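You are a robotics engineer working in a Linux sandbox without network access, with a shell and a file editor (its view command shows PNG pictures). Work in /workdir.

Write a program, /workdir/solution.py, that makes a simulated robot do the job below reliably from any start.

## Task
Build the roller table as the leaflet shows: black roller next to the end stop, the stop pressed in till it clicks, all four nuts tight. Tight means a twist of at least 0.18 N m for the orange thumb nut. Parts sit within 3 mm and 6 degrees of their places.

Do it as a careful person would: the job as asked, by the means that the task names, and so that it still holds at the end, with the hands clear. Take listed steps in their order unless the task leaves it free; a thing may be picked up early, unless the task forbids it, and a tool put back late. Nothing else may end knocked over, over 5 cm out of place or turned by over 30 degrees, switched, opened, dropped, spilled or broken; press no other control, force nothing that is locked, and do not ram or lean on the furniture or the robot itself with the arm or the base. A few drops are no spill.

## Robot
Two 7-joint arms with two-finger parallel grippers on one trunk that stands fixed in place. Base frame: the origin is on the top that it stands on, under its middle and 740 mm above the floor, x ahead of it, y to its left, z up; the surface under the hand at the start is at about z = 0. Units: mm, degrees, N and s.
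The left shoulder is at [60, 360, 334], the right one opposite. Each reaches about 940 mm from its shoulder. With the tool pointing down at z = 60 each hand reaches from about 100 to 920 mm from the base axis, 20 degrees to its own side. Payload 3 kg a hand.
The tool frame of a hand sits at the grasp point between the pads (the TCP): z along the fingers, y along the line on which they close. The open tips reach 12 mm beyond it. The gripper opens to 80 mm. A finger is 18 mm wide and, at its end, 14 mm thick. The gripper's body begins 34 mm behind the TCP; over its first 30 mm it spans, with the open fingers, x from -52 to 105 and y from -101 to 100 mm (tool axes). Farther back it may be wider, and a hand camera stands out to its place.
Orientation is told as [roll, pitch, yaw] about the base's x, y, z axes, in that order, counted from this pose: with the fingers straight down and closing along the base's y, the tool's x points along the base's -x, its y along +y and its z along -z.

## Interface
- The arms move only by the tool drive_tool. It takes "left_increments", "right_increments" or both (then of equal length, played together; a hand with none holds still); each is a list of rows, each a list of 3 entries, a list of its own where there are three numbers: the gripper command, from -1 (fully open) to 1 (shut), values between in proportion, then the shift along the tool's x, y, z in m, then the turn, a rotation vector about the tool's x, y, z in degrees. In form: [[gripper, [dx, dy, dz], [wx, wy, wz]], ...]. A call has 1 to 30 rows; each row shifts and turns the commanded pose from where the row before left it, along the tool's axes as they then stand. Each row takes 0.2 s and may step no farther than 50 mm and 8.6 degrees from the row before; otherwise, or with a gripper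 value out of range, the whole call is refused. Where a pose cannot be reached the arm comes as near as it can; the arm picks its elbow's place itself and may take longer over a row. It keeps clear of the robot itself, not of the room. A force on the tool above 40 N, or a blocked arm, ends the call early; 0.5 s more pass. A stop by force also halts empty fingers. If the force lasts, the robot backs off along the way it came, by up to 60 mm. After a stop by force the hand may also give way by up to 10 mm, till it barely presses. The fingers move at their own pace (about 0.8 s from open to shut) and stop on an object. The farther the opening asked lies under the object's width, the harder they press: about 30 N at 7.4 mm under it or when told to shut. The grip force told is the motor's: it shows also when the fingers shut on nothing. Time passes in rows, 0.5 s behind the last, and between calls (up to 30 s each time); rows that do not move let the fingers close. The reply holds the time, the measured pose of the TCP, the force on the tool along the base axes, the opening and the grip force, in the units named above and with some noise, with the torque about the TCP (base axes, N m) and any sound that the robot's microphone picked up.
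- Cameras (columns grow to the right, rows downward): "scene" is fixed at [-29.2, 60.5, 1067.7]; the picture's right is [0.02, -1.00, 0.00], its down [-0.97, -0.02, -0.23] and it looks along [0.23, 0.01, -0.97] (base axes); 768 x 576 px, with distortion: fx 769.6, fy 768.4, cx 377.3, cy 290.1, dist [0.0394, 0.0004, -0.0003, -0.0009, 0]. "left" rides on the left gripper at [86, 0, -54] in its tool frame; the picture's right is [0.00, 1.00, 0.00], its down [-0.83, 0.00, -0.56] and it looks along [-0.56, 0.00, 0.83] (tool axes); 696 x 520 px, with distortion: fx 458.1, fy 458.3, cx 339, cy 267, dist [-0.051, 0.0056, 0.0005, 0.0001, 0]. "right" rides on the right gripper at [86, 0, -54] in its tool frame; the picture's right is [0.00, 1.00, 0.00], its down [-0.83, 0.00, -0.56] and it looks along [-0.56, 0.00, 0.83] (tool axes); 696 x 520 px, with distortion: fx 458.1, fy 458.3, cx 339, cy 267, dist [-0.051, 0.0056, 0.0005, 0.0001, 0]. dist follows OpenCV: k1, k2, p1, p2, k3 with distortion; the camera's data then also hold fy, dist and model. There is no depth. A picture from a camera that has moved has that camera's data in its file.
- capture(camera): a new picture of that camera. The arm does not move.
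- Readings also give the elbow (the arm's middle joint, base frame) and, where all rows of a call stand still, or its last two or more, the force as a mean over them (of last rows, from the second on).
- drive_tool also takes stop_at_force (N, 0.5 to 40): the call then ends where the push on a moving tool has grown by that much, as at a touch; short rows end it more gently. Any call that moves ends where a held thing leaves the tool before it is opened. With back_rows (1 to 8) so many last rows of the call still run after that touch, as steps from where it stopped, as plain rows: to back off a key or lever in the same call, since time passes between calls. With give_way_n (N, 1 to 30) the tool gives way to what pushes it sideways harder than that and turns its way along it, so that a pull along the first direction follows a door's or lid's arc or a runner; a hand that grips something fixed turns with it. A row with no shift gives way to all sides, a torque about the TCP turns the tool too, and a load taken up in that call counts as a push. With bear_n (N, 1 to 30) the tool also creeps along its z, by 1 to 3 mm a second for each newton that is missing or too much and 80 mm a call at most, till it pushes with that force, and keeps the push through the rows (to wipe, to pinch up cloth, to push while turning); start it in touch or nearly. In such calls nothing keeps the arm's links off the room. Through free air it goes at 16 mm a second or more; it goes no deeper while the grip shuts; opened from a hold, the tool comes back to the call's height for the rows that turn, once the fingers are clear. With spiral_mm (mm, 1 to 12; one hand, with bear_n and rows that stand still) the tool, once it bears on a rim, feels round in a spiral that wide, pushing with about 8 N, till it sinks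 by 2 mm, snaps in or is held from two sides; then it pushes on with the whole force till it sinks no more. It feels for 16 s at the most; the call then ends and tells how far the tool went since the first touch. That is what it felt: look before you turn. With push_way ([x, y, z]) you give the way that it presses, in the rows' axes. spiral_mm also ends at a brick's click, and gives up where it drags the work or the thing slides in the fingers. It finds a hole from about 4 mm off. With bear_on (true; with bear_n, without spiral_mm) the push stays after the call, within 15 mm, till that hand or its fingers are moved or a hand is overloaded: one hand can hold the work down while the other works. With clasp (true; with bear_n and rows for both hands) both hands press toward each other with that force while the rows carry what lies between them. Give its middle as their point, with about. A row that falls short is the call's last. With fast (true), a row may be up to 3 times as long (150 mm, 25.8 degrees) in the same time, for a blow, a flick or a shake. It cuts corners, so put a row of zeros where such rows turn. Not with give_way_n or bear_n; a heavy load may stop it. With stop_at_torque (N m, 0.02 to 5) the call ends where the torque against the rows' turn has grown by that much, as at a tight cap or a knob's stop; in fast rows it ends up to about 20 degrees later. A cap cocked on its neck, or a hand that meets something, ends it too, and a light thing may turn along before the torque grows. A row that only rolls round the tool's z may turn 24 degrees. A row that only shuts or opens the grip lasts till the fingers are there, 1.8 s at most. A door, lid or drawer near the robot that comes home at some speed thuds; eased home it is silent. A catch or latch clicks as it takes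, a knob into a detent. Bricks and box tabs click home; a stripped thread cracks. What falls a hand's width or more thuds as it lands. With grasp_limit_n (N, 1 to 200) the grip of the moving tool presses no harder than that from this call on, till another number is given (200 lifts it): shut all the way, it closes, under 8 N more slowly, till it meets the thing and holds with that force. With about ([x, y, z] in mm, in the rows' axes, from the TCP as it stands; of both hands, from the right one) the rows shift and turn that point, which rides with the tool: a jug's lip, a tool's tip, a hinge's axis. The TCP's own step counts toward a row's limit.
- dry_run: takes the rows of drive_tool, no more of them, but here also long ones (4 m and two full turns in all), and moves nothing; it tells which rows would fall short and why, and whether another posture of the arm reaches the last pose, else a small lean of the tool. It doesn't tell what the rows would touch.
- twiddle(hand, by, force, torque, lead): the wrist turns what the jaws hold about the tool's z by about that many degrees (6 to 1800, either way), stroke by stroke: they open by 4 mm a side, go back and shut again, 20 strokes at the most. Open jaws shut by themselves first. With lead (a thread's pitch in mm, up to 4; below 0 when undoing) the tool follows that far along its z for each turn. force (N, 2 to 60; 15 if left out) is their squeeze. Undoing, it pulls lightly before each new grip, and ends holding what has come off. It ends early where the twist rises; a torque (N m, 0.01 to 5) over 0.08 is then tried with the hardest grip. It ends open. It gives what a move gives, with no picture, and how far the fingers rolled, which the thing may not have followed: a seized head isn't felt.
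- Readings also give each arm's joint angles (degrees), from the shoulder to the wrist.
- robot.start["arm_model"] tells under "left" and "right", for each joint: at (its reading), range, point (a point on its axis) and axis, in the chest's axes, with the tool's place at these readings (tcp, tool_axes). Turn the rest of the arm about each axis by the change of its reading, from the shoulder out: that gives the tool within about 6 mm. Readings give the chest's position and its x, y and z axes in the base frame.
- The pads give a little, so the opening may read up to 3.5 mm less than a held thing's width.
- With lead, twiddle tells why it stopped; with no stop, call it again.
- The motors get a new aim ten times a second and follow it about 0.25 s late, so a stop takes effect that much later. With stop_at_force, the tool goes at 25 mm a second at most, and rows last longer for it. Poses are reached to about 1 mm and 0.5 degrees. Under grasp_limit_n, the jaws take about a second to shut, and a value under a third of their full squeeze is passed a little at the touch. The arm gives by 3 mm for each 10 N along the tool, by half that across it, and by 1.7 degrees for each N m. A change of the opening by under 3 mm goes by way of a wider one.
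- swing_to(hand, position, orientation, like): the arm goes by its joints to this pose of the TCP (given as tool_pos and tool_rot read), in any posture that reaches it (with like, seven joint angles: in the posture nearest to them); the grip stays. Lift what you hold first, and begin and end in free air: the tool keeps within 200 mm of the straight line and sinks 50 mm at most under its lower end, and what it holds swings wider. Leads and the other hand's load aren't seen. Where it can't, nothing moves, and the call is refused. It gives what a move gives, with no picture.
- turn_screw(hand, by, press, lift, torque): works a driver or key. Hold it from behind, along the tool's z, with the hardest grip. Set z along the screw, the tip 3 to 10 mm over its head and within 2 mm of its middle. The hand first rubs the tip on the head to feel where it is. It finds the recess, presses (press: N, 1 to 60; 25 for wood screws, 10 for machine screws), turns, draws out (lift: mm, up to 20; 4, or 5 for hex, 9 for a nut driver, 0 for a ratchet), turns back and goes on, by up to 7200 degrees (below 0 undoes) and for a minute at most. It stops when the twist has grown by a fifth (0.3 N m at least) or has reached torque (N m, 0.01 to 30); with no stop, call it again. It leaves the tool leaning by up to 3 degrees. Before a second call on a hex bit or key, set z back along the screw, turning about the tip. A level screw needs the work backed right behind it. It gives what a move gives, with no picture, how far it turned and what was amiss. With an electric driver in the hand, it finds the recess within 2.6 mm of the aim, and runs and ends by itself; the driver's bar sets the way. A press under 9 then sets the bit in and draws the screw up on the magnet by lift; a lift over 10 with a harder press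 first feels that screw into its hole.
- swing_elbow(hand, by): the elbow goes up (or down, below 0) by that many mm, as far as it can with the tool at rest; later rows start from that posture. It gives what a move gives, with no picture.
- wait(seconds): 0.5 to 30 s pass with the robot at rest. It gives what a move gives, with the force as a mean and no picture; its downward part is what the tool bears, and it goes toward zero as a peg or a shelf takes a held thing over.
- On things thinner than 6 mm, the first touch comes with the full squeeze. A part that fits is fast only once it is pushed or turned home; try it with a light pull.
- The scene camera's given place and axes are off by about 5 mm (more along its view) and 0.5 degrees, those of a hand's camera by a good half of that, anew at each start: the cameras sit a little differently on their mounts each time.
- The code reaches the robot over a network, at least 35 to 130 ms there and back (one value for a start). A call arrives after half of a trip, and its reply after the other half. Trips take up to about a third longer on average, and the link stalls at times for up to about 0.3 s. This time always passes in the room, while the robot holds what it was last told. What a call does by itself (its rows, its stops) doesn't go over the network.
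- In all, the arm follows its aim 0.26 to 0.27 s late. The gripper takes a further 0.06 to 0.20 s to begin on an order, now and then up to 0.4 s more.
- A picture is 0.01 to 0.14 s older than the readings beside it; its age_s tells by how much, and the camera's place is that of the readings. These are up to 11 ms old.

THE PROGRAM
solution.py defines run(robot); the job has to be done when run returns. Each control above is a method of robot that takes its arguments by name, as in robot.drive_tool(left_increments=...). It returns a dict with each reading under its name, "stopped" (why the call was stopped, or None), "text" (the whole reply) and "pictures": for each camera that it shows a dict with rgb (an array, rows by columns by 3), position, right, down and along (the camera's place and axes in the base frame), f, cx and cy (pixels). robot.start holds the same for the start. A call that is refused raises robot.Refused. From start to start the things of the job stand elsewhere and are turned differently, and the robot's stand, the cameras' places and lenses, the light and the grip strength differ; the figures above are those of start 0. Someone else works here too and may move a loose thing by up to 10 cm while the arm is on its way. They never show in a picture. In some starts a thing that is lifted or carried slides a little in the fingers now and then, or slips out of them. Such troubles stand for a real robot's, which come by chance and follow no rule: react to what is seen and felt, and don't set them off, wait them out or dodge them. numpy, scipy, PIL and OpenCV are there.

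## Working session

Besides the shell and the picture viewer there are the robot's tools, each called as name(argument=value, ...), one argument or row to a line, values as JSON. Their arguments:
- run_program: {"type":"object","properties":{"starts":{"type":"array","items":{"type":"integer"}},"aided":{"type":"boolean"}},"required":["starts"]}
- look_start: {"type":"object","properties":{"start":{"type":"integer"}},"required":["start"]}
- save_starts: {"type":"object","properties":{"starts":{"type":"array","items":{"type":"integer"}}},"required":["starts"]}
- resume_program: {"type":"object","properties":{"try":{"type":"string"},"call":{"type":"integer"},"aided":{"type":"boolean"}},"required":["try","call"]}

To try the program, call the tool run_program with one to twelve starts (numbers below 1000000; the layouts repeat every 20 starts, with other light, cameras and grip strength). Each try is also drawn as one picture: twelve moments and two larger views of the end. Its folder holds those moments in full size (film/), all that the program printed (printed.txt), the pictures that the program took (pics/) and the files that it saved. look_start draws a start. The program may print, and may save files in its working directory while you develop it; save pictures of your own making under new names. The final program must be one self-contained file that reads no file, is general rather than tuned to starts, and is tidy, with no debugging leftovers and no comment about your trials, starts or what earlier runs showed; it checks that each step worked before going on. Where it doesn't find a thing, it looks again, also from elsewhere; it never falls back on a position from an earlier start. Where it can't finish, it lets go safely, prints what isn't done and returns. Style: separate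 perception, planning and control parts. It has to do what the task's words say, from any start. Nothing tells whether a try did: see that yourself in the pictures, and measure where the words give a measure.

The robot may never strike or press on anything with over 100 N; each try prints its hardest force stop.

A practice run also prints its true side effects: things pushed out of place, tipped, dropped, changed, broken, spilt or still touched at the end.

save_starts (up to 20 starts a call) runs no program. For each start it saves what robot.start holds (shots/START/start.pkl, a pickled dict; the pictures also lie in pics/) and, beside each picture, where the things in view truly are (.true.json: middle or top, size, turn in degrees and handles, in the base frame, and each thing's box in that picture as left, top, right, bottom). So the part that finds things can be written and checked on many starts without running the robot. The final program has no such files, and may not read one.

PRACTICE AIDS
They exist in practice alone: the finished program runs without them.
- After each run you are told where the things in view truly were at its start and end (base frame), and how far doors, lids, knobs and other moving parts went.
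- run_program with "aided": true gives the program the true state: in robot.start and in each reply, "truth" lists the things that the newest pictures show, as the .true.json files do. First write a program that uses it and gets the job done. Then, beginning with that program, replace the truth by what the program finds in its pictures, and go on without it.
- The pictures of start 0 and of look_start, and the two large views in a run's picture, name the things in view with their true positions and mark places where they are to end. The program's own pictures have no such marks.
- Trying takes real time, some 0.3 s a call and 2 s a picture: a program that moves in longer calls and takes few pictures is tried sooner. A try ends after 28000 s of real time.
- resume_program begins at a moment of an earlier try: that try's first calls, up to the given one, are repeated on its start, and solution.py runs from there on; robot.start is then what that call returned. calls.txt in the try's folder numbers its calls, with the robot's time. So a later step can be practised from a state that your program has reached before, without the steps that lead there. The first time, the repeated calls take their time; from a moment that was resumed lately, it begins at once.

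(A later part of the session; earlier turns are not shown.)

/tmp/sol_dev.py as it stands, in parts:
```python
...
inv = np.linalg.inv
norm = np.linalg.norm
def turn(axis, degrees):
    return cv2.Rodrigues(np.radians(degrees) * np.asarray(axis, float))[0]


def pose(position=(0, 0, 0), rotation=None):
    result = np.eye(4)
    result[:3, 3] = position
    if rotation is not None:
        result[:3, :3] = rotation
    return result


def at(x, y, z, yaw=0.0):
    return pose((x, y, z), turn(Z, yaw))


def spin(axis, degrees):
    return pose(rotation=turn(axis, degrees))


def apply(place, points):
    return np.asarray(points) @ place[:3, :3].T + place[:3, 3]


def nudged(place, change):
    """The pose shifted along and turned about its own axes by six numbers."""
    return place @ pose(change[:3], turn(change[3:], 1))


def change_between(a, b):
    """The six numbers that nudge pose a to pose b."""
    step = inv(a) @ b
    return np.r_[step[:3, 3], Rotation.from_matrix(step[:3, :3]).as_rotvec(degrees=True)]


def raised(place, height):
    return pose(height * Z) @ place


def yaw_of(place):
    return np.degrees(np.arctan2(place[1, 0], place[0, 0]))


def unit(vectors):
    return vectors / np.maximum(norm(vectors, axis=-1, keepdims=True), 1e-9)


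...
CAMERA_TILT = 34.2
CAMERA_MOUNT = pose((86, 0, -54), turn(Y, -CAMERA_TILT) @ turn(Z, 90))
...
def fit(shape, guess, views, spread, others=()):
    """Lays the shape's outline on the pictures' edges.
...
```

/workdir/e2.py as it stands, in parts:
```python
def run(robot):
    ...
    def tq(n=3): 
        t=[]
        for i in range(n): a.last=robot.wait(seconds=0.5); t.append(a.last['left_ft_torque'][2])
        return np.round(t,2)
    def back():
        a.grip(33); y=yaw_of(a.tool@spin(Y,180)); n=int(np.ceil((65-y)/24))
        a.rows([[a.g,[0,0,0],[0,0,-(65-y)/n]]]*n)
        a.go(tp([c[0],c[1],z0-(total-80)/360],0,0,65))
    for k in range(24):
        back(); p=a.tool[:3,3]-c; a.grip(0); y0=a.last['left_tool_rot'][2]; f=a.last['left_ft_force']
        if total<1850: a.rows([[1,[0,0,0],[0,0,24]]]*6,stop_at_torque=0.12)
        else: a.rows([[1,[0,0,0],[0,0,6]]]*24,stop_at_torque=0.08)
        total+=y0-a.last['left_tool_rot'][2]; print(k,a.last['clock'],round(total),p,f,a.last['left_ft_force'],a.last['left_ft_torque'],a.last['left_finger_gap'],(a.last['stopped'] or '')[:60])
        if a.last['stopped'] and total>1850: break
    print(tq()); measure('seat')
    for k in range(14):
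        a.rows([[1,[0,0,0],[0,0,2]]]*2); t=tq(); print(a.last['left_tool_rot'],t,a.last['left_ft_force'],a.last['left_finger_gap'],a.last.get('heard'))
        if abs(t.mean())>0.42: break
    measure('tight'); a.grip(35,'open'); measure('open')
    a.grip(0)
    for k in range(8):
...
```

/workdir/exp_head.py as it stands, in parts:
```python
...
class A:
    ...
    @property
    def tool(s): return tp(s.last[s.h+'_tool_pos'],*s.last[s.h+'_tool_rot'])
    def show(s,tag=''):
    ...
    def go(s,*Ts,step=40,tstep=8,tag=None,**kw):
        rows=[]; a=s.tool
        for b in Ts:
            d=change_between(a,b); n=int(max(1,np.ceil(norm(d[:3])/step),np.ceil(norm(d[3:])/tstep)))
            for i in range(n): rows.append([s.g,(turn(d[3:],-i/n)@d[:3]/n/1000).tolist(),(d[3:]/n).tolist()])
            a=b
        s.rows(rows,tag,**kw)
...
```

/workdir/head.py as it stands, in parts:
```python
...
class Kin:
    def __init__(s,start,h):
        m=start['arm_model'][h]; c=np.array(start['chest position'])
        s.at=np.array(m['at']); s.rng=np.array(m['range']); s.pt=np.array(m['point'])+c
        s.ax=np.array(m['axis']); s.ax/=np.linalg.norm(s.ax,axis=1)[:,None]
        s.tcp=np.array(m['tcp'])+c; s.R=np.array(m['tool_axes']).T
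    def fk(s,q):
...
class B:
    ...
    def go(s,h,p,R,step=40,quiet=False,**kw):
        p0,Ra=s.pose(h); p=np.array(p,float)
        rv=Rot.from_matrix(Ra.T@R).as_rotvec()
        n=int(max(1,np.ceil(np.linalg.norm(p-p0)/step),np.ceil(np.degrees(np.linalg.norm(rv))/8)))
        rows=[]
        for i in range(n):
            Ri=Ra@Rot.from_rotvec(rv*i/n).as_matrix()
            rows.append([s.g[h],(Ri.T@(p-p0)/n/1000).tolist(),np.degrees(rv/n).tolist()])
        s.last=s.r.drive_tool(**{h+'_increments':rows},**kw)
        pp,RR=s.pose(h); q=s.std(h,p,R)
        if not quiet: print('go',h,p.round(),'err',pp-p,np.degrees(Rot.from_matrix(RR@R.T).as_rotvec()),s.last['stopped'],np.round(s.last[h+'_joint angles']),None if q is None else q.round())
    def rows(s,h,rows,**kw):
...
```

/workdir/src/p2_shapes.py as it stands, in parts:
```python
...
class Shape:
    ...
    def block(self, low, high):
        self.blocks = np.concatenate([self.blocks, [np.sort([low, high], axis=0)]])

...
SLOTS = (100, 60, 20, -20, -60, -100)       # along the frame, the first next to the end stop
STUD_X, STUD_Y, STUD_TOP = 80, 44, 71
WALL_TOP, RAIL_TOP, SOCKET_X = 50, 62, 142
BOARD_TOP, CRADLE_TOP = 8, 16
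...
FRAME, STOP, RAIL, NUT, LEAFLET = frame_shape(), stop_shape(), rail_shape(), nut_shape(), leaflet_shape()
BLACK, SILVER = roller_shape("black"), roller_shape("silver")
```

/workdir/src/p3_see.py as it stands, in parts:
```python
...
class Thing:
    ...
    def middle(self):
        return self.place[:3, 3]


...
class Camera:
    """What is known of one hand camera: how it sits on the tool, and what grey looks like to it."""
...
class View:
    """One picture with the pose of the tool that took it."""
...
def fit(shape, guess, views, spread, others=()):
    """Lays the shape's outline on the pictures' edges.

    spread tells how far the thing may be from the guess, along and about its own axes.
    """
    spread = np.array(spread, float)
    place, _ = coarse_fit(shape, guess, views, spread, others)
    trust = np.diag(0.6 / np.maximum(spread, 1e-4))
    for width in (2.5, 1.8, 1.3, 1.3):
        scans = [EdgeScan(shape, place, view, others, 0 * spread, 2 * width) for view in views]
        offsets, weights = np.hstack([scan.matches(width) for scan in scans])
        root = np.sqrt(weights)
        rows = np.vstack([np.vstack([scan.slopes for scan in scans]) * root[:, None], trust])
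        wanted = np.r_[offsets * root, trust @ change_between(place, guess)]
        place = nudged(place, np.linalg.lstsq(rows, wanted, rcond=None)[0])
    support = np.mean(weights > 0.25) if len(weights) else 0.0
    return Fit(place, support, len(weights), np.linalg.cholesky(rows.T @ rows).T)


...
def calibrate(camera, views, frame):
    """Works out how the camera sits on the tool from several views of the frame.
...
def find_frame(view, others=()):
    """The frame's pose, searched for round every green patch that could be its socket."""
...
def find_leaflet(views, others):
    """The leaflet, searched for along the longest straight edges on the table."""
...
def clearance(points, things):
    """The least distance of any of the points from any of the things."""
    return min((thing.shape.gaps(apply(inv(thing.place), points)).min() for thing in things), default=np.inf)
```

```bash
cd /workdir && df -h . | tail -1 && grep -n -i "heard\|snap" runs/005_start0/printed.txt | cut -c1-300 | head -3; sed -n 1,6p runs/006_start0/calls.txt | cut -c1-120; cat shots/0/pics/000_scene.true.json | head -c 1500; ls shots/0/pics; python - <<'E'
import json
for s in range(20):
    n=set()
    T={}
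    import glob
    for f in glob.glob(f'/workdir/shots/{s}/pics/*.true.json'):
        d=json.load(open(f)); d=d if isinstance(d,list) else d.get('things',d)
        for t in d: T[(t['name'],tuple(t['centre']))]=t
    from collections import Counter
    print(s,dict(Counter(k[0].split()[0]+k[0].split()[-1][:3] for k in T)))
E
```

```text
/dev/vda        252G  1.9G   80G   3% /
13: 21.4 [295.3, -2.7, 72.0] [0.2, 0.1, -0.4] F [-1.0, 4.9, 3.5] T [0.05, 0.02, -0.06] gap 11.4 30.1 stopped in row 13 (left hand): the force on the tool changed by as muc ['heard: snap']
1 2.8 s drive_tool
2 4.7 s drive_tool
3 6.8 s swing_to
4 7.6 s drive_tool
5 8.4 s drive_tool
6 9.2 s drive_tool
{"time_s": 0.0, "things": [{"name": "roller table frame", "centre": [297.0, 126.0, 36.0], "size": [290.0, 125.0, 71.0], "yaw": -90.0, "tilt": 0, "foot_top_z": [0.0, 71.0], "box": [226, 191, 434, 285]}, {"name": "silver roller", "centre": [271.0, 537.0, 21.0], "size": [25.0, 87.0, 25.0], "yaw": -90.0, "tilt": 0, "foot_top_z": [9.0, 34.0], "box": [25, 218, 50, 275]}, {"name": "silver roller", "centre": [270.0, 473.0, 21.0], "size": [25.0, 87.0, 25.0], "yaw": -90.0, "tilt": 0, "foot_top_z": [9.0, 34.0], "box": [72, 218, 96, 280]}, {"name": "silver roller", "centre": [270.0, 409.0, 21.0], "size": [25.0, 87.0, 25.0], "yaw": -90.0, "tilt": 0, "foot_top_z": [9.0, 34.0], "box": [118, 220, 142, 280]}, {"name": "silver roller", "centre": [270.0, 345.0, 21.0], "size": [25.0, 87.0, 25.0], "yaw": -90.0, "tilt": 0, "foot_top_z": [9.0, 34.0], "box": [164, 221, 187, 282]}, {"name": "silver roller", "centre": [232.0, -79.0, 21.0], "size": [25.0, 87.0, 25.0], "yaw": -90.0, "tilt": 0, "foot_top_z": [9.0, 34.0], "box": [467, 255, 485, 315]}, {"name": "black brake roller", "centre": [232.0, -139.0, 21.0], "size": [25.0, 87.0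, 25.0], "yaw": -90.0, "tilt": 0, "foot_top_z": [9.0, 34.0], "box": [510, 255, 529, 317]}, {"name": "purple guide rail", "centre": [336.0, 441.0, 14.0], "size": [240.0, 18.0, 12.0], "yaw": -90.0, "tilt": 0, "foot_top_z": [8.0, 20.0], "box": [49, 198, 199, 216]}, {"name": "purple guide rail", "centre": [330.0, -180.0, 14.0], "size": [240.0, 18.0, 12.0], "yaw": -90.0, "tilt": 0,000_left.json
000_left.png
000_left.true.json
000_right.json
000_right.png
000_right.true.json
000_scene.json
000_scene.png
000_scene.true.json
0 {'rollerfra': 1, 'silverrol': 5, 'blackrol': 1, 'purplerai': 2, 'orangenut': 4, 'pinksto': 1, 'leafletlea': 1, 'righttab': 1}
1 {'rollerfra': 1, 'silverrol': 5, 'blackrol': 1, 'purplerai': 2, 'orangenut': 4, 'pinksto': 1, 'leafletlea': 1, 'righttab': 1}
2 {'rollerfra': 1, 'silverrol': 5, 'blackrol': 1, 'purplerai': 2, 'orangenut': 4, 'pinksto': 1, 'leafletlea': 1, 'lefttab': 1}
3 {'rollerfra': 1, 'silverrol': 5, 'blackrol': 1, 'purplerai': 2, 'orangenut': 4, 'pinksto': 1, 'leafletlea': 1, 'righttab': 1}
4 {'rollerfra': 1, 'silverrol': 5, 'blackrol': 1, 'purplerai': 2, 'orangenut': 4, 'pinksto': 1, 'leafletlea': 1, 'lefttab': 1}
5 {'rollerfra': 1, 'silverrol': 3, 'blackrol': 1, 'purplerai': 2, 'orangenut': 4, 'pinksto': 1, 'leafletlea': 1, 'righttab': 1}
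6 {'rollerfra': 1, 'silverrol': 5, 'blackrol': 1, 'purplerai': 2, 'orangenut': 4, 'pinksto': 1, 'leafletlea': 1}
7 {'rollerfra': 1, 'silverrol': 4, 'blackrol': 1, 'purplerai': 2, 'orangenut': 4, 'pinksto': 1, 'leafletlea': 1, 'secondhan': 1, 'righttab': 1}
8 {'rollerfra': 1, 'silverrol': 4, 'blackrol': 1, 'purplerai': 2, 'orangenut': 4, 'pinksto': 1, 'leafletlea': 1, 'righttab': 1, 'lefttab': 1}
9 {'rollerfra': 1, 'silverrol': 5, 'blackrol': 1, 'purplerai': 2, 'orangenut': 4, 'pinksto': 1, 'leafletlea': 1, 'lefttab': 1}
10 {'rollerfra': 1, 'silverrol': 5, 'blackrol': 1, 'purplerai': 2, 'orangenut': 4, 'pinksto': 1, 'leafletlea': 1, 'secondhan': 1}
11 {'rollerfra': 1, 'silverrol': 5, 'blackrol': 1, 'purplerai': 2, 'orangenut': 4, 'pinksto': 1, 'leafletlea': 1}
12 {'rollerfra': 1, 'silverrol': 4, 'blackrol': 1, 'purplerai': 2, 'orangenut': 4, 'pinksto': 1, 'leafletlea': 1, 'righttab': 1}
13 {'rollerfra': 1, 'silverrol': 5, 'blackrol': 1, 'purplerai': 2, 'orangenut': 4, 'pinksto': 1, 'leafletlea': 1, 'lefttab': 1}
14 {'rollerfra': 1, 'silverrol': 5, 'blackrol': 1, 'purplerai': 2, 'orangenut': 4, 'pinksto': 1, 'leafletlea': 1, 'secondhan': 1}
15 {'rollerfra': 1, 'silverrol': 5, 'blackrol': 1, 'purplerai': 2, 'orangenut': 3, 'pinksto': 1, 'leafletlea': 1, 'lefttab': 1}
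16 {'rollerfra': 1, 'silverrol': 5, 'blackrol': 1, 'purplerai': 2, 'orangenut': 4, 'pinksto': 1, 'leafletlea': 1, 'righttab': 1}
17 {'rollerfra': 1, 'silverrol': 5, 'blackrol': 1, 'purplerai': 2, 'orangenut': 3, 'pinksto': 1, 'leafletlea': 1, 'righttab': 1, 'lefttab': 1}
18 {'rollerfra': 1, 'silverrol': 5, 'blackrol': 1, 'purplerai': 2, 'orangenut': 4, 'pinksto': 1, 'leafletlea': 1, 'righttab': 1}
19 {'rollerfra': 1, 'silverrol': 4, 'blackrol': 1, 'purplerai': 2, 'orangenut': 4, 'pinksto': 1, 'leafletlea': 1, 'righttab': 1}
```

```bash
cd /workdir && grep -l "second" shots/*/pics/*.true.json; python - <<'E'
import json,glob
for s in (7,10,14):
    for f in glob.glob(f'/workdir/shots/{s}/pics/*.true.json'):
        for t in json.load(open(f))['things']:
            if t['name'].startswith('second'): print(s,f[-20:],t)
E
```

```text
shots/10/pics/000_left.true.json
shots/10/pics/000_right.true.json
shots/10/pics/000_scene.true.json
shots/14/pics/000_left.true.json
shots/14/pics/000_right.true.json
shots/14/pics/000_scene.true.json
shots/7/pics/000_left.true.json
shots/7/pics/000_right.true.json
shots/7/pics/000_scene.true.json
7 /000_scene.true.json {'name': 'second window handle', 'centre': [779.0, -393.0, 607.0], 'handles': [[771.0, -394.0, 568.0]], 'moves': 'turns', 'axis': [-1.0, 0.0, 0.0], 'pivot': [813.0, -394.0, 648.0], 'now': 0.0, 'shut_open': [0.0, 90.0], 'box': [665, 17, 744, 106]}
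7 /000_right.true.json {'name': 'second window handle', 'centre': [779.0, -393.0, 607.0], 'handles': [[771.0, -394.0, 568.0]], 'moves': 'turns', 'axis': [-1.0, 0.0, 0.0], 'pivot': [813.0, -394.0, 648.0], 'now': 0.0, 'shut_open': [0.0, 90.0]}
7 s/000_left.true.json {'name': 'second window handle', 'centre': [779.0, -393.0, 607.0], 'handles': [[771.0, -394.0, 568.0]], 'moves': 'turns', 'axis': [-1.0, 0.0, 0.0], 'pivot': [813.0, -394.0, 648.0], 'now': 0.0, 'shut_open': [0.0, 90.0]}
10 /000_scene.true.json {'name': 'second window handle', 'centre': [779.0, -394.0, 607.0], 'handles': [[771.0, -394.0, 568.0]], 'moves': 'turns', 'axis': [-1.0, 0.0, 0.0], 'pivot': [813.0, -394.0, 648.0], 'now': 0.0, 'shut_open': [0.0, 90.0], 'box': [708, -19, 776, 42]}
10 /000_right.true.json {'name': 'second window handle', 'centre': [779.0, -394.0, 607.0], 'handles': [[771.0, -394.0, 568.0]], 'moves': 'turns', 'axis': [-1.0, 0.0, 0.0], 'pivot': [813.0, -394.0, 648.0], 'now': 0.0, 'shut_open': [0.0, 90.0]}
10 s/000_left.true.json {'name': 'second window handle', 'centre': [779.0, -394.0, 607.0], 'handles': [[771.0, -394.0, 568.0]], 'moves': 'turns', 'axis': [-1.0, 0.0, 0.0], 'pivot': [813.0, -394.0, 648.0], 'now': 0.0, 'shut_open': [0.0, 90.0]}
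14 /000_scene.true.json {'name': 'second window handle', 'centre': [779.0, -393.0, 607.0], 'handles': [[771.0, -394.0, 568.0]], 'moves': 'turns', 'axis': [-1.0, 0.0, 0.0], 'pivot': [813.0, -394.0, 648.0], 'now': 0.0, 'shut_open': [0.0, 90.0], 'box': [677, -12, 717, 30]}
14 /000_right.true.json {'name': 'second window handle', 'centre': [779.0, -393.0, 607.0], 'handles': [[771.0, -394.0, 568.0]], 'moves': 'turns', 'axis': [-1.0, 0.0, 0.0], 'pivot': [813.0, -394.0, 648.0], 'now': 0.0, 'shut_open': [0.0, 90.0]}
14 s/000_left.true.json {'name': 'second window handle', 'centre': [779.0, -393.0, 607.0], 'handles': [[771.0, -394.0, 568.0]], 'moves': 'turns', 'axis': [-1.0, 0.0, 0.0], 'pivot': [813.0, -394.0, 648.0], 'now': 0.0, 'shut_open': [0.0, 90.0]}
```

```bash
cd /workdir && cat > src/p4_plan.py <<'E'


# ======================================================================================
# Planning
# ======================================================================================

DOWN = np.diag([-1.0, 1.0, -1.0])       # the tool's axes with the fingers straight down
FINGER_TIP = 12                         # beyond the tool's origin
STANDOFF = 50                           # the hand looks at a part from this far before its grip
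LIFT = 12                               # straight up, out of a cradle
FIRST_TURN = 120                        # takes a nut onto its thread


@dataclass
class Handling:
    """How one kind of part is held and put in."""
    tips: float         # height of the lowest fingertip in the part's axes
    touch: float        # the pads bear on the part up to this far over the tips
    opening: float      # of the fingers on their way to the part
    release: float      # opening that lets it go
    entry: float        # height over its seat at which the part first meets the frame
    push: float         # force that ends its way down
    headings: tuple = (0, 180)
    slides: tuple = (0,)
    leans: tuple = (0,)


ROLLING = Handling(-3.7, 7.4, 42, 28.5, 13, 5, leans=(16, 12, 8, 4, 0))
HANDLING = {
    STOP: Handling(5, 20, 36, 26, 14, 20),
    BLACK: ROLLING,
    SILVER: ROLLING,
    RAIL: Handling(-3.5, 9.5, 40, 28, 21, 5, slides=(4, 40, -40, 76)),
    NUT: Handling(-7.5, 12.5, 42, 33, 9, 3, headings=tuple(range(0, 360, 15))),
}


def skin_of(low, high, step):
    """Points spread over the faces of a block."""
    axes = [np.linspace(a, b, int(np.ceil((b - a) / step)) + 1) for a, b in zip(low, high)]
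    points = np.array(list(itertools.product(*axes)))
    return points[((points == low) | (points == high)).any(1)]


PALM = np.vstack([skin_of((-22, -101, -50), (22, 101, -34), 9), skin_of((-22, -101, -108), (22, 101, -50), 22),
                  skin_of((-53, -20, -82), (-22, 20, -45), 12), skin_of((22, -15, -98), (112, 15, -49), 14),
                  skin_of((-45, -45, -260), (45, 45, -108), 30)])
PAD = np.array(list(itertools.product(np.linspace(-9, 9, 13), [0], np.linspace(-8, FINGER_TIP, 15))))


def finger_points(gap):
    profile = ((0, 12), (7, 12), (14.3, 12), (14.3, 6), (14.3, 0), (14.3, -6), (20, -14), (26, -22), (26, -34))
    return np.array([(x, s * (gap / 2 + y), z) for x in (-9, 0, 9) for s in (-1, 1) for y, z in profile])


def part_points(thing):
    return apply(thing.place, np.vstack([thing.shape.edges[::2, 0], thing.shape.skin[:, 0]]))


def grip_pose(handling, heading, tilt, slide):
    """The tool's pose in the part's axes, with the pads' bearing patch at slide along the part."""
    rotation = turn(Y, tilt) @ DOWN
    pad = PAD @ rotation.T
    bearing = pad[pad[:, 2] <= pad[:, 2].min() + handling.touch]
    shift = (-slide - bearing[:, 0].mean(), 0, handling.tips - pad[:, 2].min())
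    return spin(Z, heading) @ pose(shift, rotation)


def backed(tool, distance):
    return tool @ pose(-distance * Z)


def aimed(target, distance, pitch, yaw):
    """The tool's pose from which its camera looks at a point."""
    rotation = turn(Z, yaw) @ turn(Y, pitch) @ DOWN
    return pose(target - rotation @ apply(CAMERA_MOUNT, distance * Z), rotation)


def between(a, b, step, angle=8.0):
    """Evenly spaced poses on the straight way from a to b, without a."""
    change = change_between(a, b)
    count = int(max(1, np.ceil(norm(change[:3]) / step), np.ceil(norm(change[3:]) / angle)))
    return [nudged(a, change * (i + 1) / count) for i in range(count)]


class Linkage:
    """The kinematics of one arm."""

    def __init__(self, start, side):
        model = start["arm_model"][side]
        chest = pose(start["chest position"], np.transpose(start["chest axes"]))
        self.readings, self.limits = np.array(model["at"]), np.array(model["range"])
        self.points, self.axes = apply(chest, model["point"]), unit(np.array(model["axis"]) @ chest[:3, :3].T)
        self.tool = chest @ pose(model["tcp"], np.transpose(model["tool_axes"]))
        self.shoulder = self.points[0]

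    def chain(self, joints):
        """The tool's pose, and a point and the axis of each joint."""
        moved, points, axes = np.eye(4), [], []
        for point, axis, angle in zip(self.points, self.axes, joints - self.readings):
            points.append(apply(moved, point))
            axes.append(moved[:3, :3] @ axis)
            rotation = turn(axis, angle)
            moved = moved @ pose(point - rotation @ point, rotation)
        return moved @ self.tool, np.array(points), np.array(axes)

    def solve(self, tool, near=None):
        """Joint angles for a pose, elbow up or else like the angles near; None if there are none."""
        if near is None:
            away = tool[:3, 3] - self.shoulder
            near = np.array([np.degrees(np.arctan2(away[1], away[0])) * self.axes[0, 2], 0, 0, 135, 0, 45, 0])
            now, _, axes = self.chain(near)
            roll = yaw_of(inv(now) @ tool) * np.sign(axes[6] @ now[:3, 2])
            near[6] = (roll - self.limits[6].mean() + 180) % 360 - 180 + self.limits[6].mean()
        joints = np.array(near, float)
        for _ in range(20):
            now, points, axes = self.chain(joints)
            error = np.r_[(tool - now)[:3, 3] / 300, cv2.Rodrigues(tool[:3, :3] @ now[:3, :3].T)[0].ravel()]
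            if norm(error) < 1e-3:
                return joints
            slopes = np.vstack([np.cross(axes, now[:3, 3] - points).T / 300, axes.T]) * (np.arange(7) != 2)
            step = slopes.T @ np.linalg.solve(slopes @ slopes.T + 1e-4 * np.eye(6), error)
            joints += np.degrees(step) * min(1, 0.5 / np.abs(step).max())
        return None

    def slack(self, joints):
        """How far the joints are from their ends; the elbow alone may come close to its end."""
        if joints is None:
            return -np.inf
        return (np.minimum(joints - self.limits[:, 0], self.limits[:, 1] - joints) - (8, 8, 8, 0, 8, 8, 8)).min()

    def over(self, tool, height):
        """The pose raised to a height, and drawn outward if the arm cannot fold so far."""
        outward = unit((tool[:3, 3] - self.shoulder) * (1, 1, 0))
        for distance in range(0, 121, 15):
            above = pose(distance * outward) @ raised(tool, max(0, height - tool[2, 3]))
            joints = self.solve(above)
            if self.slack(joints) > (2 if height > tool[2, 3] else 0):
                return above, joints
        return None, None

    def arc(self, start, end):
        """The tool's poses while all joints turn evenly from one set of angles to another."""
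        ends = self.chain(start)[0], self.chain(end)[0]
        count = int(1 + max(norm((ends[1] - ends[0])[:3, 3]) / 35, np.abs(end - start).max() / 7.5))
        return [self.chain(joints)[0] for joints in np.linspace(start, end, count + 1)[1:]]


@dataclass
class Transfer:
    """One way of taking a part to where it is to go."""
    cost: float
    side: str
    part: Thing
    grip: np.ndarray    # the tool's pose in the part's axes
    seat: np.ndarray    # the part's pose in the axes of what it is put on


class Planner:
    """Chooses grips and ways that the arms can reach and that keep clear of the scene."""

    def __init__(self, scene, linkages):
        self.scene, self.linkages = scene, linkages

    def room(self, tool, points, without=None):
        """How far these points of the hand stay from everything, the boards' cradles included."""
        points = apply(tool, points)
        return min(points[:, 2].min() - CRADLE_TOP, clearance(points, self.scene.things(without)))

    def strain(self, side, tool, gap, squeeze, without=None):
        """The cost of having the tool at a pose; infinite if the arm or the hand does not fit."""
        slack = self.linkages[side].slack(self.linkages[side].solve(tool))
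        if slack < 1.5 or clearance(apply(tool, finger_points(gap)), self.scene.things(without)) < squeeze:
            return np.inf
        room = self.room(tool, PALM, without)
        return np.inf if room < 3.5 else max(0, 7 - slack) / 2 + max(0, 12 - room) / 2

    def grips(self, side, part, tilts):
        """The ways to take hold of a part, as (cost, grip), the best first."""
        handling, found = HANDLING[part.shape], []
        if not 120 < norm((part.middle - self.linkages[side].shoulder)[:2]) < 760:
            return found
        for heading, tilt, slide in itertools.product(handling.headings, tilts, handling.slides):
            grip = grip_pose(handling, heading, tilt, slide)
            tool = part.place @ grip
            cost = abs(tilt) / 12 + abs(slide) / 50
            for stage in (raised(tool, LIFT), tool, backed(tool, STANDOFF)):
                if cost < np.inf:
                    cost += self.strain(side, stage, handling.opening, 1.5, part) / 2
            if cost < np.inf:
                found.append((cost, grip))
        return sorted(found, key=lambda option: option[0])

    def transfers(self, part, base, seats, tilts):
        """The ways to take a part to one of these seats on a base, the best first."""
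        handling, found = HANDLING[part.shape], []
        for side, linkage in self.linkages.items():
            across = max(0, norm((part.middle - linkage.shoulder)[:2]) - 450) / 25
            for (cost, grip), (seat_cost, seat) in itertools.product(self.grips(side, part, tilts)[:10], seats):
                tool = base @ seat @ grip
                cost += seat_cost + across
                for stage in (raised(tool, handling.entry + 9), tool):
                    if cost < np.inf:
                        cost += self.strain(side, stage, part.shape.width - 1, 0.3, part) / 2
                if cost < np.inf:
                    roll = linkage.solve(tool)[6] - linkage.solve(part.place @ grip)[6]
                    found.append(Transfer(cost + abs(roll) / 120, side, part, grip, seat))
        return sorted(found, key=lambda transfer: transfer.cost)

    def turning_room(self, side, tool, axis, joints=None):
        """How far the tool can go round an upright axis, anticlockwise and clockwise."""
        linkage, ends = self.linkages[side], []
        for way in (1, -1):
            angle, near = 0, linkage.solve(tool, joints)
            while near is not None:
                turned = pose(axis) @ spin(Z, way * (angle + 6)) @ pose(-axis) @ tool
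                near = linkage.solve(turned, near)
                if linkage.slack(near) < 2 or self.room(turned, PALM) < 8:
                    break
                angle += 6
            ends.append(angle)
        return ends

    def route(self, side, start, goal, points, without=None):
        """Poses that lead the hand from start to goal over everything; None if there is no way."""
        linkage = self.linkages[side]
        ends = [(tool[:3, 3], self.room(tool, points, without)) for tool in (start, goal)]

        def passable(tool):
            needed = min(16, *(room + 0.15 * norm(tool[:3, 3] - end) for end, room in ends))
            return self.room(tool, points, without) > needed - 1.5

        lowest = min(start[2, 3], goal[2, 3])
        for height in lowest + np.array([0, 25, 50, 75, 100, 130, 170, 220, 280]):
            (first, first_joints), (last, last_joints) = linkage.over(start, height), linkage.over(goal, height)
            if first is None or last is None:
                continue
            straights = between(start, first, 25), between(last, goal, 25)
            poses = straights[0] + linkage.arc(first_joints, last_joints)[:-1] + [last] + straights[1]
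            if all(map(passable, poses)) and all(linkage.slack(linkage.solve(p)) > 0 for p in sum(straights, [])):
                return poses
        return None

    def frame_views(self, side):
        """Poses that show the frame from different sides, to calibrate a camera by."""
        wanted = ((-90, 200, 34, 0), (-30, 180, 15, -45), (40, 180, 15, 45), (110, 200, 34, 0))
        poses = []
        for along, distance, pitch, yaw in wanted:
            target = apply(self.scene.frame.place, (along, 0, WALL_TOP))
            options = (aimed(target, distance + more, pitch + steeper, yaw)
                       for more, steeper in itertools.product((0, 40, 80), (0, 10, 20)))
            poses += itertools.islice((tool for tool in options if self.strain(side, tool, 80, 25) == 0
                                       and self.room(tool, PALM) > 25), 1)
        return poses
E
cat > src/p5_control.py <<'E'


# ======================================================================================
# Control
# ======================================================================================

class Mishap(Exception):
    """A step went wrong in a way that a fresh look may mend."""


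class Link:
    """The robot and its latest readings."""

    def __init__(self, robot):
        self.robot, self.readings = robot, robot.start

    def call(self, name, **arguments):
        try:
            self.readings = getattr(self.robot, name)(**arguments)
        except self.robot.Refused as refusal:
            raise Mishap(f"the robot refused a move: {refusal}") from refusal
        return self.readings


class Arm:
    """One arm with its gripper and camera."""

    def __init__(self, link, side):
        self.link, self.side = link, side
        self.linkage, self.camera = Linkage(link.readings, side), Camera()
        self.opening = 80.0     # asked of the fingers
        self.load = None        # the held part, in the tool's axes

    def reading(self, name):
        return np.array(self.link.readings[f"{self.side}_{name}"], float)

    @property
    def tool(self):
        rotation = Rotation.from_euler("xyz", self.reading("tool_rot"), degrees=True).as_matrix()
        return pose(self.reading("tool_pos"), rotation @ DOWN)

    @property
    def gap(self):
        return float(self.reading("finger_gap"))

    @property
    def carried(self):
        """The held part in the base's axes."""
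        return Thing(self.load.shape, self.tool @ self.load.place)

    @property
    def twist(self):
        """The torque with which the tool turns what it holds about its z."""
        return -self.reading("ft_torque") @ self.tool[:3, 2]

    def outline(self, opening=0.0):
        """Points on the hand and its load, in the tool's axes."""
        load = [part_points(self.load)] if self.load else []
        return np.vstack([PALM, finger_points(max(self.gap, opening)), *load])

    def grips(self, shape):
        return shape.width - 3.5 < self.gap < shape.width + 1.2

    def look(self):
        picture = self.link.robot.capture(camera=self.side)["pictures"][self.side]
        return View(picture, self.camera, self.tool, self.gap)

    def row(self, change=(0, 0, 0, 0, 0, 0)):
        return [1 - self.opening / 40, [float(v) / 1000 for v in change[:3]], [float(v) for v in change[3:]]]

    def rows_through(self, poses, step=45.0, angle=8.4, start=None):
        stops = [self.tool if start is None else start]
        for goal in poses:
            stops += between(stops[-1], goal, step, angle)
        return [self.row(change_between(a, b)) for a, b in zip(stops, stops[1:])]

    def rolls(self, angle, step):
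        count = int(np.ceil(abs(angle) / step))
        return [self.row((0, 0, 0, 0, 0, angle / count)) for _ in range(count)]

    def drive(self, rows, **options):
        """Plays rows; tells whether they ran to their end."""
        for first in range(0, len(rows), 30):
            if self.link.call("drive_tool", **{f"{self.side}_increments": rows[first:first + 30]}, **options)["stopped"]:
                return False
        return True

    def follow(self, poses, step=45.0, **options):
        """Goes through poses in free air."""
        arrived = self.drive(self.rows_through(poses, step) + [self.row()], **options)
        if self.load and not self.grips(self.load.shape):
            raise Mishap(f"the {self.load.shape.name} slipped out of the fingers")
        if not arrived or norm(change_between(self.tool, poses[-1])) > 6:
            raise Mishap(f"the {self.side} hand was stopped on its way")

    def can_follow(self, poses):
        """Asks the robot whether the arm gets through these poses clear of itself."""
        stops = [self.tool, *poses]
        rows = [self.row(change_between(a, b)) for a, b in zip(stops, stops[1:])]
        try:
            return f"{self.side} hand would fall short" not in self.link.robot.dry_run(**{f"{self.side}_increments": rows})
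        except self.link.robot.Refused:
            return False

    def settle(self, goal, points, tolerance=0.3):
        """Comes to a pose, afresh if the joints stick short of it, till points on the tool lie true."""
        self.follow([goal])
        for _ in range(4):
            if norm((apply(self.tool, points) - apply(goal, points))[:, :2], axis=1).max() < tolerance:
                return
            self.drive(self.rows_through([pose((2, 2, 3)) @ goal, goal]))

    def lower(self, depth, step, force):
        """Goes straight down till it is pushed back; tells whether that happened."""
        return not self.drive(self.rows_through([raised(self.tool, -depth)], step), stop_at_force=force)

    def set_fingers(self, opening):
        self.opening = opening
        self.drive([self.row()])

    def let_go(self, opening):
        self.load = None
        self.set_fingers(opening)

    def rest(self):
        self.link.call("wait", seconds=0.5)

    def take_posture(self, joints):
        """Turns the joints to other angles for the same pose of the tool."""
        self.link.call("swing_to", hand=self.side, position=self.reading("tool_pos").tolist(),
                       orientation=self.reading("tool_rot").tolist(), like=joints.tolist())
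E
cat > src/p6_job.py <<'E'


# ======================================================================================
# The job
# ======================================================================================

STEPS = [(STOP, at(SOCKET_X, 0, 55, 90)),
         *((SILVER if i else BLACK, at(x, 0, 41.3, 90)) for i, x in enumerate(SLOTS)),
         *((RAIL, at(0, y, WALL_TOP + RAIL.rest)) for y in (STUD_Y, -STUD_Y)),
         *((NUT, at(x, y, RAIL_TOP + NUT.rest)) for y in (STUD_Y, -STUD_Y) for x in (STUD_X, -STUD_X))]

HIGH = 340                                  # the hands are over everything at this height
PARKS = {"left": (380, 540), "right": (380, -540)}
LOOKOUTS = {"left": [(350, 450), (350, 130), (350, 290), (450, 540), (280, 200), (470, 200)],
            "right": [(350, -170), (350, 130), (350, -20), (400, -420), (280, -100), (470, -100)]}
TILTS = (0, 10, 15, 20, 25, 30, 35, 40, -10)
TIGHT = 0.24                                # N m, a third more than the task asks
FREE_TURN, FULL_TURN = 1850, 3600           # a nut is still loose after the first, surely home after the second
TRIES = 6


def lookout(x, y):
    return pose((x, y, HIGH), turn(Y, CAMERA_TILT) @ DOWN)


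class Builder:
    """Carries out the leaflet's steps."""

    def __init__(self, robot):
        self.link = Link(robot)
        self.arms = {side: Arm(self.link, side) for side in PARKS}
        self.scene = Scene([arm.linkage.shoulder for arm in self.arms.values()])
        self.planner = Planner(self.scene, {side: arm.linkage for side, arm in self.arms.items()})
        self.origin = None      # where the held part was taken from

    # ---- moving about

    def travel(self, arm, goal, opening=None):
        if not arm.load:
            self.ease_posture(arm)
        route = self.planner.route(arm.side, arm.tool, goal, arm.outline(opening or 0))
        if route is None:
            raise Mishap(f"the {arm.side} hand has no clear way")
        if opening:
            arm.opening = opening
        arm.follow(route)

    def ease_posture(self, arm):
        """Brings the elbow back up if the arm has wound itself out of the planned posture."""
        joints, wanted = arm.reading("joint angles"), arm.linkage.solve(arm.tool)
        if abs(joints[2]) > 35 and arm.linkage.slack(wanted) > 2:
            if min(self.planner.room(tool, arm.outline()) for tool in arm.linkage.arc(joints, wanted)) > 15:
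                arm.take_posture(wanted)

    def park(self, arm):
        if norm(arm.tool[:2, 3] - PARKS[arm.side]) > 20:
            self.travel(arm, lookout(*PARKS[arm.side]))

    def take_turn(self, side):
        """Parks the other arm and returns this one."""
        for arm in self.arms.values():
            if arm.side != side:
                self.park(arm)
        return self.arms[side]

    # ---- looking

    def look_down(self, side, x, y):
        arm = self.take_turn(side)
        self.travel(arm, lookout(x, y), 80)
        return arm.look()

    def survey(self):
        """Finds the frame, the leaflet and the parts, and calibrates both cameras."""
        for arm in self.arms.values():
            arm.follow([raised(arm.tool, HIGH - arm.tool[2, 3])])
        views = [view for side in self.arms for view in self.get_bearings(side)]
        self.scene.leaflet = find_leaflet(views, [self.scene.frame]) or self.scene.leaflet
        for view in sorted(views, key=lambda view: -norm(view.tool[:2, 3] - self.scene.frame.middle[:2])):
            if len(self.scene.loose) < len(STEPS):
                self.scene.add_parts(view)

    def get_bearings(self, side):
        """Looks from above till the frame shows, then calibrates this arm's camera on it."""
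        arm, scene = self.arms[side], self.scene
        views = [self.look_down(side, *LOOKOUTS[side][0])]
        for x, y in LOOKOUTS[side][1:]:
            views.append(self.look_down(side, x, y))
            frame = find_frame(views[-1])
            if frame is None:
                continue
            scene.frame = Thing(FRAME, frame)
            scene.leaflet = scene.leaflet or find_leaflet(views, [scene.frame])
            if scene.leaflet is None:
                continue
            close_views = [views[-1]]
            for tool in self.planner.frame_views(side):
                self.travel(arm, tool)
                close_views.append(arm.look())
            frame = calibrate(arm.camera, close_views, frame)
            if frame is not None:
                scene.frame.place = frame
                return views
        raise Mishap(f"the {side} camera did not find the frame and the leaflet")

    def search(self, near, satisfied):
        """Takes stock from above, first over a given point and then from everywhere else."""
        posts = [(side, np.array(place)) for side, places in LOOKOUTS.items() for place in places]
        posts.sort(key=lambda post: norm(post[1] - near[:2]))
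        for side, place in posts:
            self.scene.take_stock(self.look_down(side, *place))
            if satisfied():
                return

    # ---- planning a step

    def seats(self, shape, seat):
        """The poses that are as good as the given seat, as (cost, pose)."""
        if shape is NUT:
            return [(0, seat @ spin(Z, yaw)) for yaw in range(0, 360, 30)]
        leans = HANDLING[shape].leans
        return [((leans[0] - lean) / 8, spin(Y, 0) @ seat @ spin(X, -lean) @ spin(Z, yaw))
                for lean in leans for yaw in (0, 180)]

    def first_workable(self, transfers, base, sweep=0):
        """The first of these transfers that has clear ways and that the robot agrees to."""
        for transfer in transfers[:40]:
            part, side = transfer.part, transfer.side
            grasp, home = part.place @ transfer.grip, base @ transfer.seat @ transfer.grip
            if sweep and self.planner.turning_room(side, home, (base @ transfer.seat)[:3, 3])[1] < sweep:
                continue
            arm, handling = self.take_turn(side), HANDLING[part.shape]
            self.ease_posture(arm)
            load = np.vstack([PALM, finger_points(part.shape.width), apply(inv(grasp), part_points(part))])
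            there = self.planner.route(side, arm.tool, backed(grasp, STANDOFF), arm.outline(handling.opening))
            back = self.planner.route(side, raised(grasp, LIFT), raised(home, handling.entry + 9), load, part)
            if there and back and arm.can_follow([*thinned(there), grasp, *thinned(back), home]):
                return transfer
        return None

    def choose(self, shape, seat):
        """A transfer of a loose part to its seat; first sets one down anew if none can go at once."""
        scene = self.scene
        for _ in range(2):
            parts = sorted(scene.parts(shape), key=lambda part: -part.middle[:2].sum())
            for part in parts:
                transfers = self.planner.transfers(part, scene.frame.place, self.seats(shape, seat),
                                                   NUT_TILTS if shape is NUT else TILTS)
                transfer = self.first_workable(transfers, scene.frame.place, FIRST_TURN * (shape is NUT))
                if transfer:
                    return transfer
            if not any(self.relay(part) for part in parts):
                break
        raise Mishap(f"no {shape.name} can be reached")

    def relay(self, part):
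        """Sets a part down where it can be taken up better."""
        spots = [(0, raised(spot, part.shape.rest) @ spin(Z, yaw)) for spot in self.scene.free_spots(part)[:1]
                 for yaw in range(0, 360, 30)]
        transfer = self.first_workable(self.planner.transfers(part, np.eye(4), spots, TILTS), np.eye(4))
        if transfer:
            self.put_down(self.fetch(transfer), transfer.seat)
        return transfer is not None

    # ---- handling a part

    def fetch(self, transfer):
        """Takes up the part; returns the arm that holds it."""
        arm, part, handling = self.arms[transfer.side], transfer.part, HANDLING[transfer.part.shape]
        self.travel(arm, backed(part.place @ transfer.grip, STANDOFF), handling.opening)
        if not self.scene.refit(part, arm.look()):
            raise Mishap(f"the {part.shape.name} is no longer where it was")
        grasp = part.place @ transfer.grip
        arm.follow([backed(grasp, 25), grasp], step=5, stop_at_force=6)
        arm.set_fingers(0)
        if not arm.grips(part.shape):
            arm.set_fingers(handling.opening)
            raise Mishap(f"the fingers did not close well on the {part.shape.name}")
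        held = inv(arm.tool) @ part.place
        arm.load, self.origin = Thing(part.shape, squared(held, inv(transfer.grip))), part.place
        self.scene.take_away(part)
        arm.follow([raised(arm.tool, LIFT)], step=6)
        return arm

    def put_down(self, arm, place):
        """Lays the held part down gently, outside the frame."""
        shape = arm.load.shape
        self.travel(arm, raised(place, 2 * LIFT) @ inv(arm.load.place))
        arm.load.place = find_in_hand(arm.look(), arm.load) if arm.load else None
        arm.settle(raised(place, 6) @ inv(arm.load.place), part_points(arm.load), 0.8)
        arm.lower(6 + BOARD_TOP + 3, 1.5, 3)
        self.scene.loose.append(Thing(shape, at(*arm.carried.middle[:2], place[2, 3], yaw_of(place))))
        arm.let_go(HANDLING[shape].opening)
        self.back_off(arm)

    def back_off(self, arm):
        arm.follow([backed(arm.tool, 10), backed(arm.tool, 40)], step=15)

    def line_up(self, arm, seat):
        """Brings the held part just over its seat, by pictures that show both it and the frame."""
        entry = HANDLING[arm.load.shape].entry
        for _ in range(4):
            self.travel(arm, raised(self.scene.frame.place @ seat, entry + 9) @ inv(arm.load.place))
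            view = arm.look()
            arm.load.place = find_in_hand(view, arm.load)
            if not self.scene.track_frame(view, arm.carried):
                raise Mishap("the frame is no longer where it was")
            goal = raised(self.scene.frame.place @ seat, entry + 3) @ inv(arm.load.place)
            if norm((goal - arm.tool)[:2, 3]) < 4:
                arm.settle(goal, part_points(arm.load))
                return
        raise Mishap(f"the {arm.load.shape.name} cannot be lined up")

    def height_over(self, arm, seat):
        return arm.carried.middle[2] - seat[2, 3]

    def insert(self, arm, seat):
        """Lowers the held part till it is home; a nut only as far as its thread begins."""
        shape, handling = arm.load.shape, HANDLING[arm.load.shape]
        for _ in range(4):
            self.line_up(arm, seat)
            touched = arm.lower(handling.entry + 3 + handling.push / 2 + 3, 1 if shape is NUT else 2, handling.push)
            if shape is NUT:
                home = self.start_thread(arm, seat)
            elif shape is STOP:
                home = "heard" in self.link.readings["text"] and abs(self.height_over(arm, seat)) < 3.5
            else:
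                home = touched and abs(self.height_over(arm, seat)) < 2.5
            if home:
                return
            arm.follow([raised(arm.tool, handling.entry + 9 - self.height_over(arm, seat))], step=5)
        raise Mishap(f"the {shape.name} does not go in")

    def start_thread(self, arm, seat):
        """Turns the nut onto its stud under a light push; tells whether the thread has taken."""
        if self.height_over(arm, seat) > 7.2:
            arm.drive([arm.row()] * 5, bear_n=5)
        if not 3 < self.height_over(arm, seat) < 7.2:
            return False
        axis = pose((self.scene.frame.place @ seat)[:3, 3])
        poses = [axis @ spin(Z, -angle) @ inv(axis) @ arm.tool for angle in np.linspace(0, FIRST_TURN, 16)[1:]]
        arm.drive(arm.rows_through(poses), bear_n=4, push_way=(-arm.tool[2, :3]).tolist())
        arm.rest()
        arm.drive(arm.rows_through([raised(arm.tool, 1.5)], 0.5) + [arm.row()] * 2)
        return arm.grips(NUT)

    def tighten(self, arm, seat):
        """Runs the started nut down its stud, stroke by stroke, and tightens it."""
        axis, handling = (self.scene.frame.place @ seat)[:3, 3], HANDLING[NUT]
        height, turned = arm.carried.middle[2], FIRST_TURN
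        upright = at(*axis[:2], seat[2, 3], yaw_of(arm.carried.place)) @ grip_pose(handling, 0, 0, 0)
        upright = pose(upright[:3, 3], turn(Z, yaw_of(arm.tool) + 180) @ DOWN)
        height = 5.6
        arm.let_go(handling.release)
        if arm.tool[2, 2] > -0.995:
            self.back_off(arm)
            self.travel(arm, raised(upright, 35))
            arm.follow([raised(upright, height)], step=5, stop_at_force=6)
        back, forth = self.planner.turning_room(arm.side, upright, axis, arm.reading("joint angles"))
        first, span, ahead = upright @ spin(Z, -back), back + forth, back
        while turned < FULL_TURN:
            arm.opening = handling.release
            arm.drive([arm.row()] + arm.rolls(-ahead, 24) * (ahead > 1))
            rows = arm.rows_through([raised(first, max(0, height - (turned - FIRST_TURN) / 360))])
            arm.opening = 0
            quick = np.clip(FREE_TURN - turned, 0, span)
            slow = min(span - quick, 6 * (27 - np.ceil(quick / 24)))
            ran = arm.drive(rows + [arm.row()] + arm.rolls(quick, 24) + arm.rolls(slow, 6), stop_at_torque=0.1)
            if not arm.grips(NUT):
                raise Mishap("the nut came off its stud")
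            if not ran and self.pull_tight(arm, span - (yaw_of(first) - yaw_of(arm.tool)) % 360):
                return
            ahead = (yaw_of(first) - yaw_of(arm.tool) + 10) % 360 - 10
            turned += ahead
        raise Mishap("the nut does not get tight")

    def pull_tight(self, arm, room):
        """Turns on in small steps till the twist is reached; tells whether it was."""
        for _ in range(int(min(room, 75) / 3)):
            if arm.twist > TIGHT - 0.03:
                twists = []
                for _ in range(4):
                    arm.rest()
                    twists.append(arm.twist)
                if np.mean(twists) > TIGHT:
                    return True
            arm.drive(arm.rolls(3, 1.5))
        return False

    def build_in(self, shape, seat):
        transfer = self.choose(shape, seat)
        arm = self.fetch(transfer)
        self.insert(arm, transfer.seat)
        if shape is NUT:
            self.tighten(arm, transfer.seat)
        arm.let_go(HANDLING[shape].release)
        self.back_off(arm)
        if not self.scene.accept(shape, seat, arm.look()):
            raise Mishap(f"the {shape.name} does not sit in its place")

    def recover(self, shape):
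        """Frees the hands and looks at everything afresh."""
        for arm in self.arms.values():
            if arm.load and arm.grips(arm.load.shape):
                self.put_down(arm, self.origin)
            elif arm.tool[2, 3] < 110:
                arm.let_go(max(arm.gap, HANDLING[shape].release))
                self.back_off(arm)
            arm.load = None
        wanted = sum(step[0] is shape for step in STEPS[len(self.scene.built):])
        lowest = min(self.arms.values(), key=lambda arm: arm.tool[2, 3])
        self.search(lowest.tool[:3, 3], lambda: len(self.scene.parts(shape)) >= wanted)

    def build(self):
        self.survey()
        for shape, seat in STEPS:
            for attempt in range(TRIES):
                try:
                    if attempt or not self.scene.parts(shape):
                        self.recover(shape)
                    self.build_in(shape, seat)
                    break
                except Mishap as mishap:
                    print(f"{shape.name}: {mishap}")
            else:
                raise Mishap(f"gave up on the {shape.name}")
        for arm in self.arms.values():
            self.park(arm)


NUT_TILTS = (0,)


def thinned(poses, count=12):
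    return [poses[i] for i in np.unique(np.linspace(0, len(poses) - 1, count).astype(int))]


def squared(held, planned):
    """The pose of a part between the pads: as it lay, but centred and squared by them."""
    change = change_between(planned, held)
    return nudged(planned, change * (1, 0, 1, 0, 1, 0))


def run(robot):
    builder = Builder(robot)
    try:
        builder.build()
        print("The roller table is built.")
    except Mishap as mishap:
        print(f"Not finished: {mishap}. Still to be fitted:",
              ", ".join(shape.name for shape, _ in STEPS[len(builder.scene.built):]))
E
```

```text
(no output)
```

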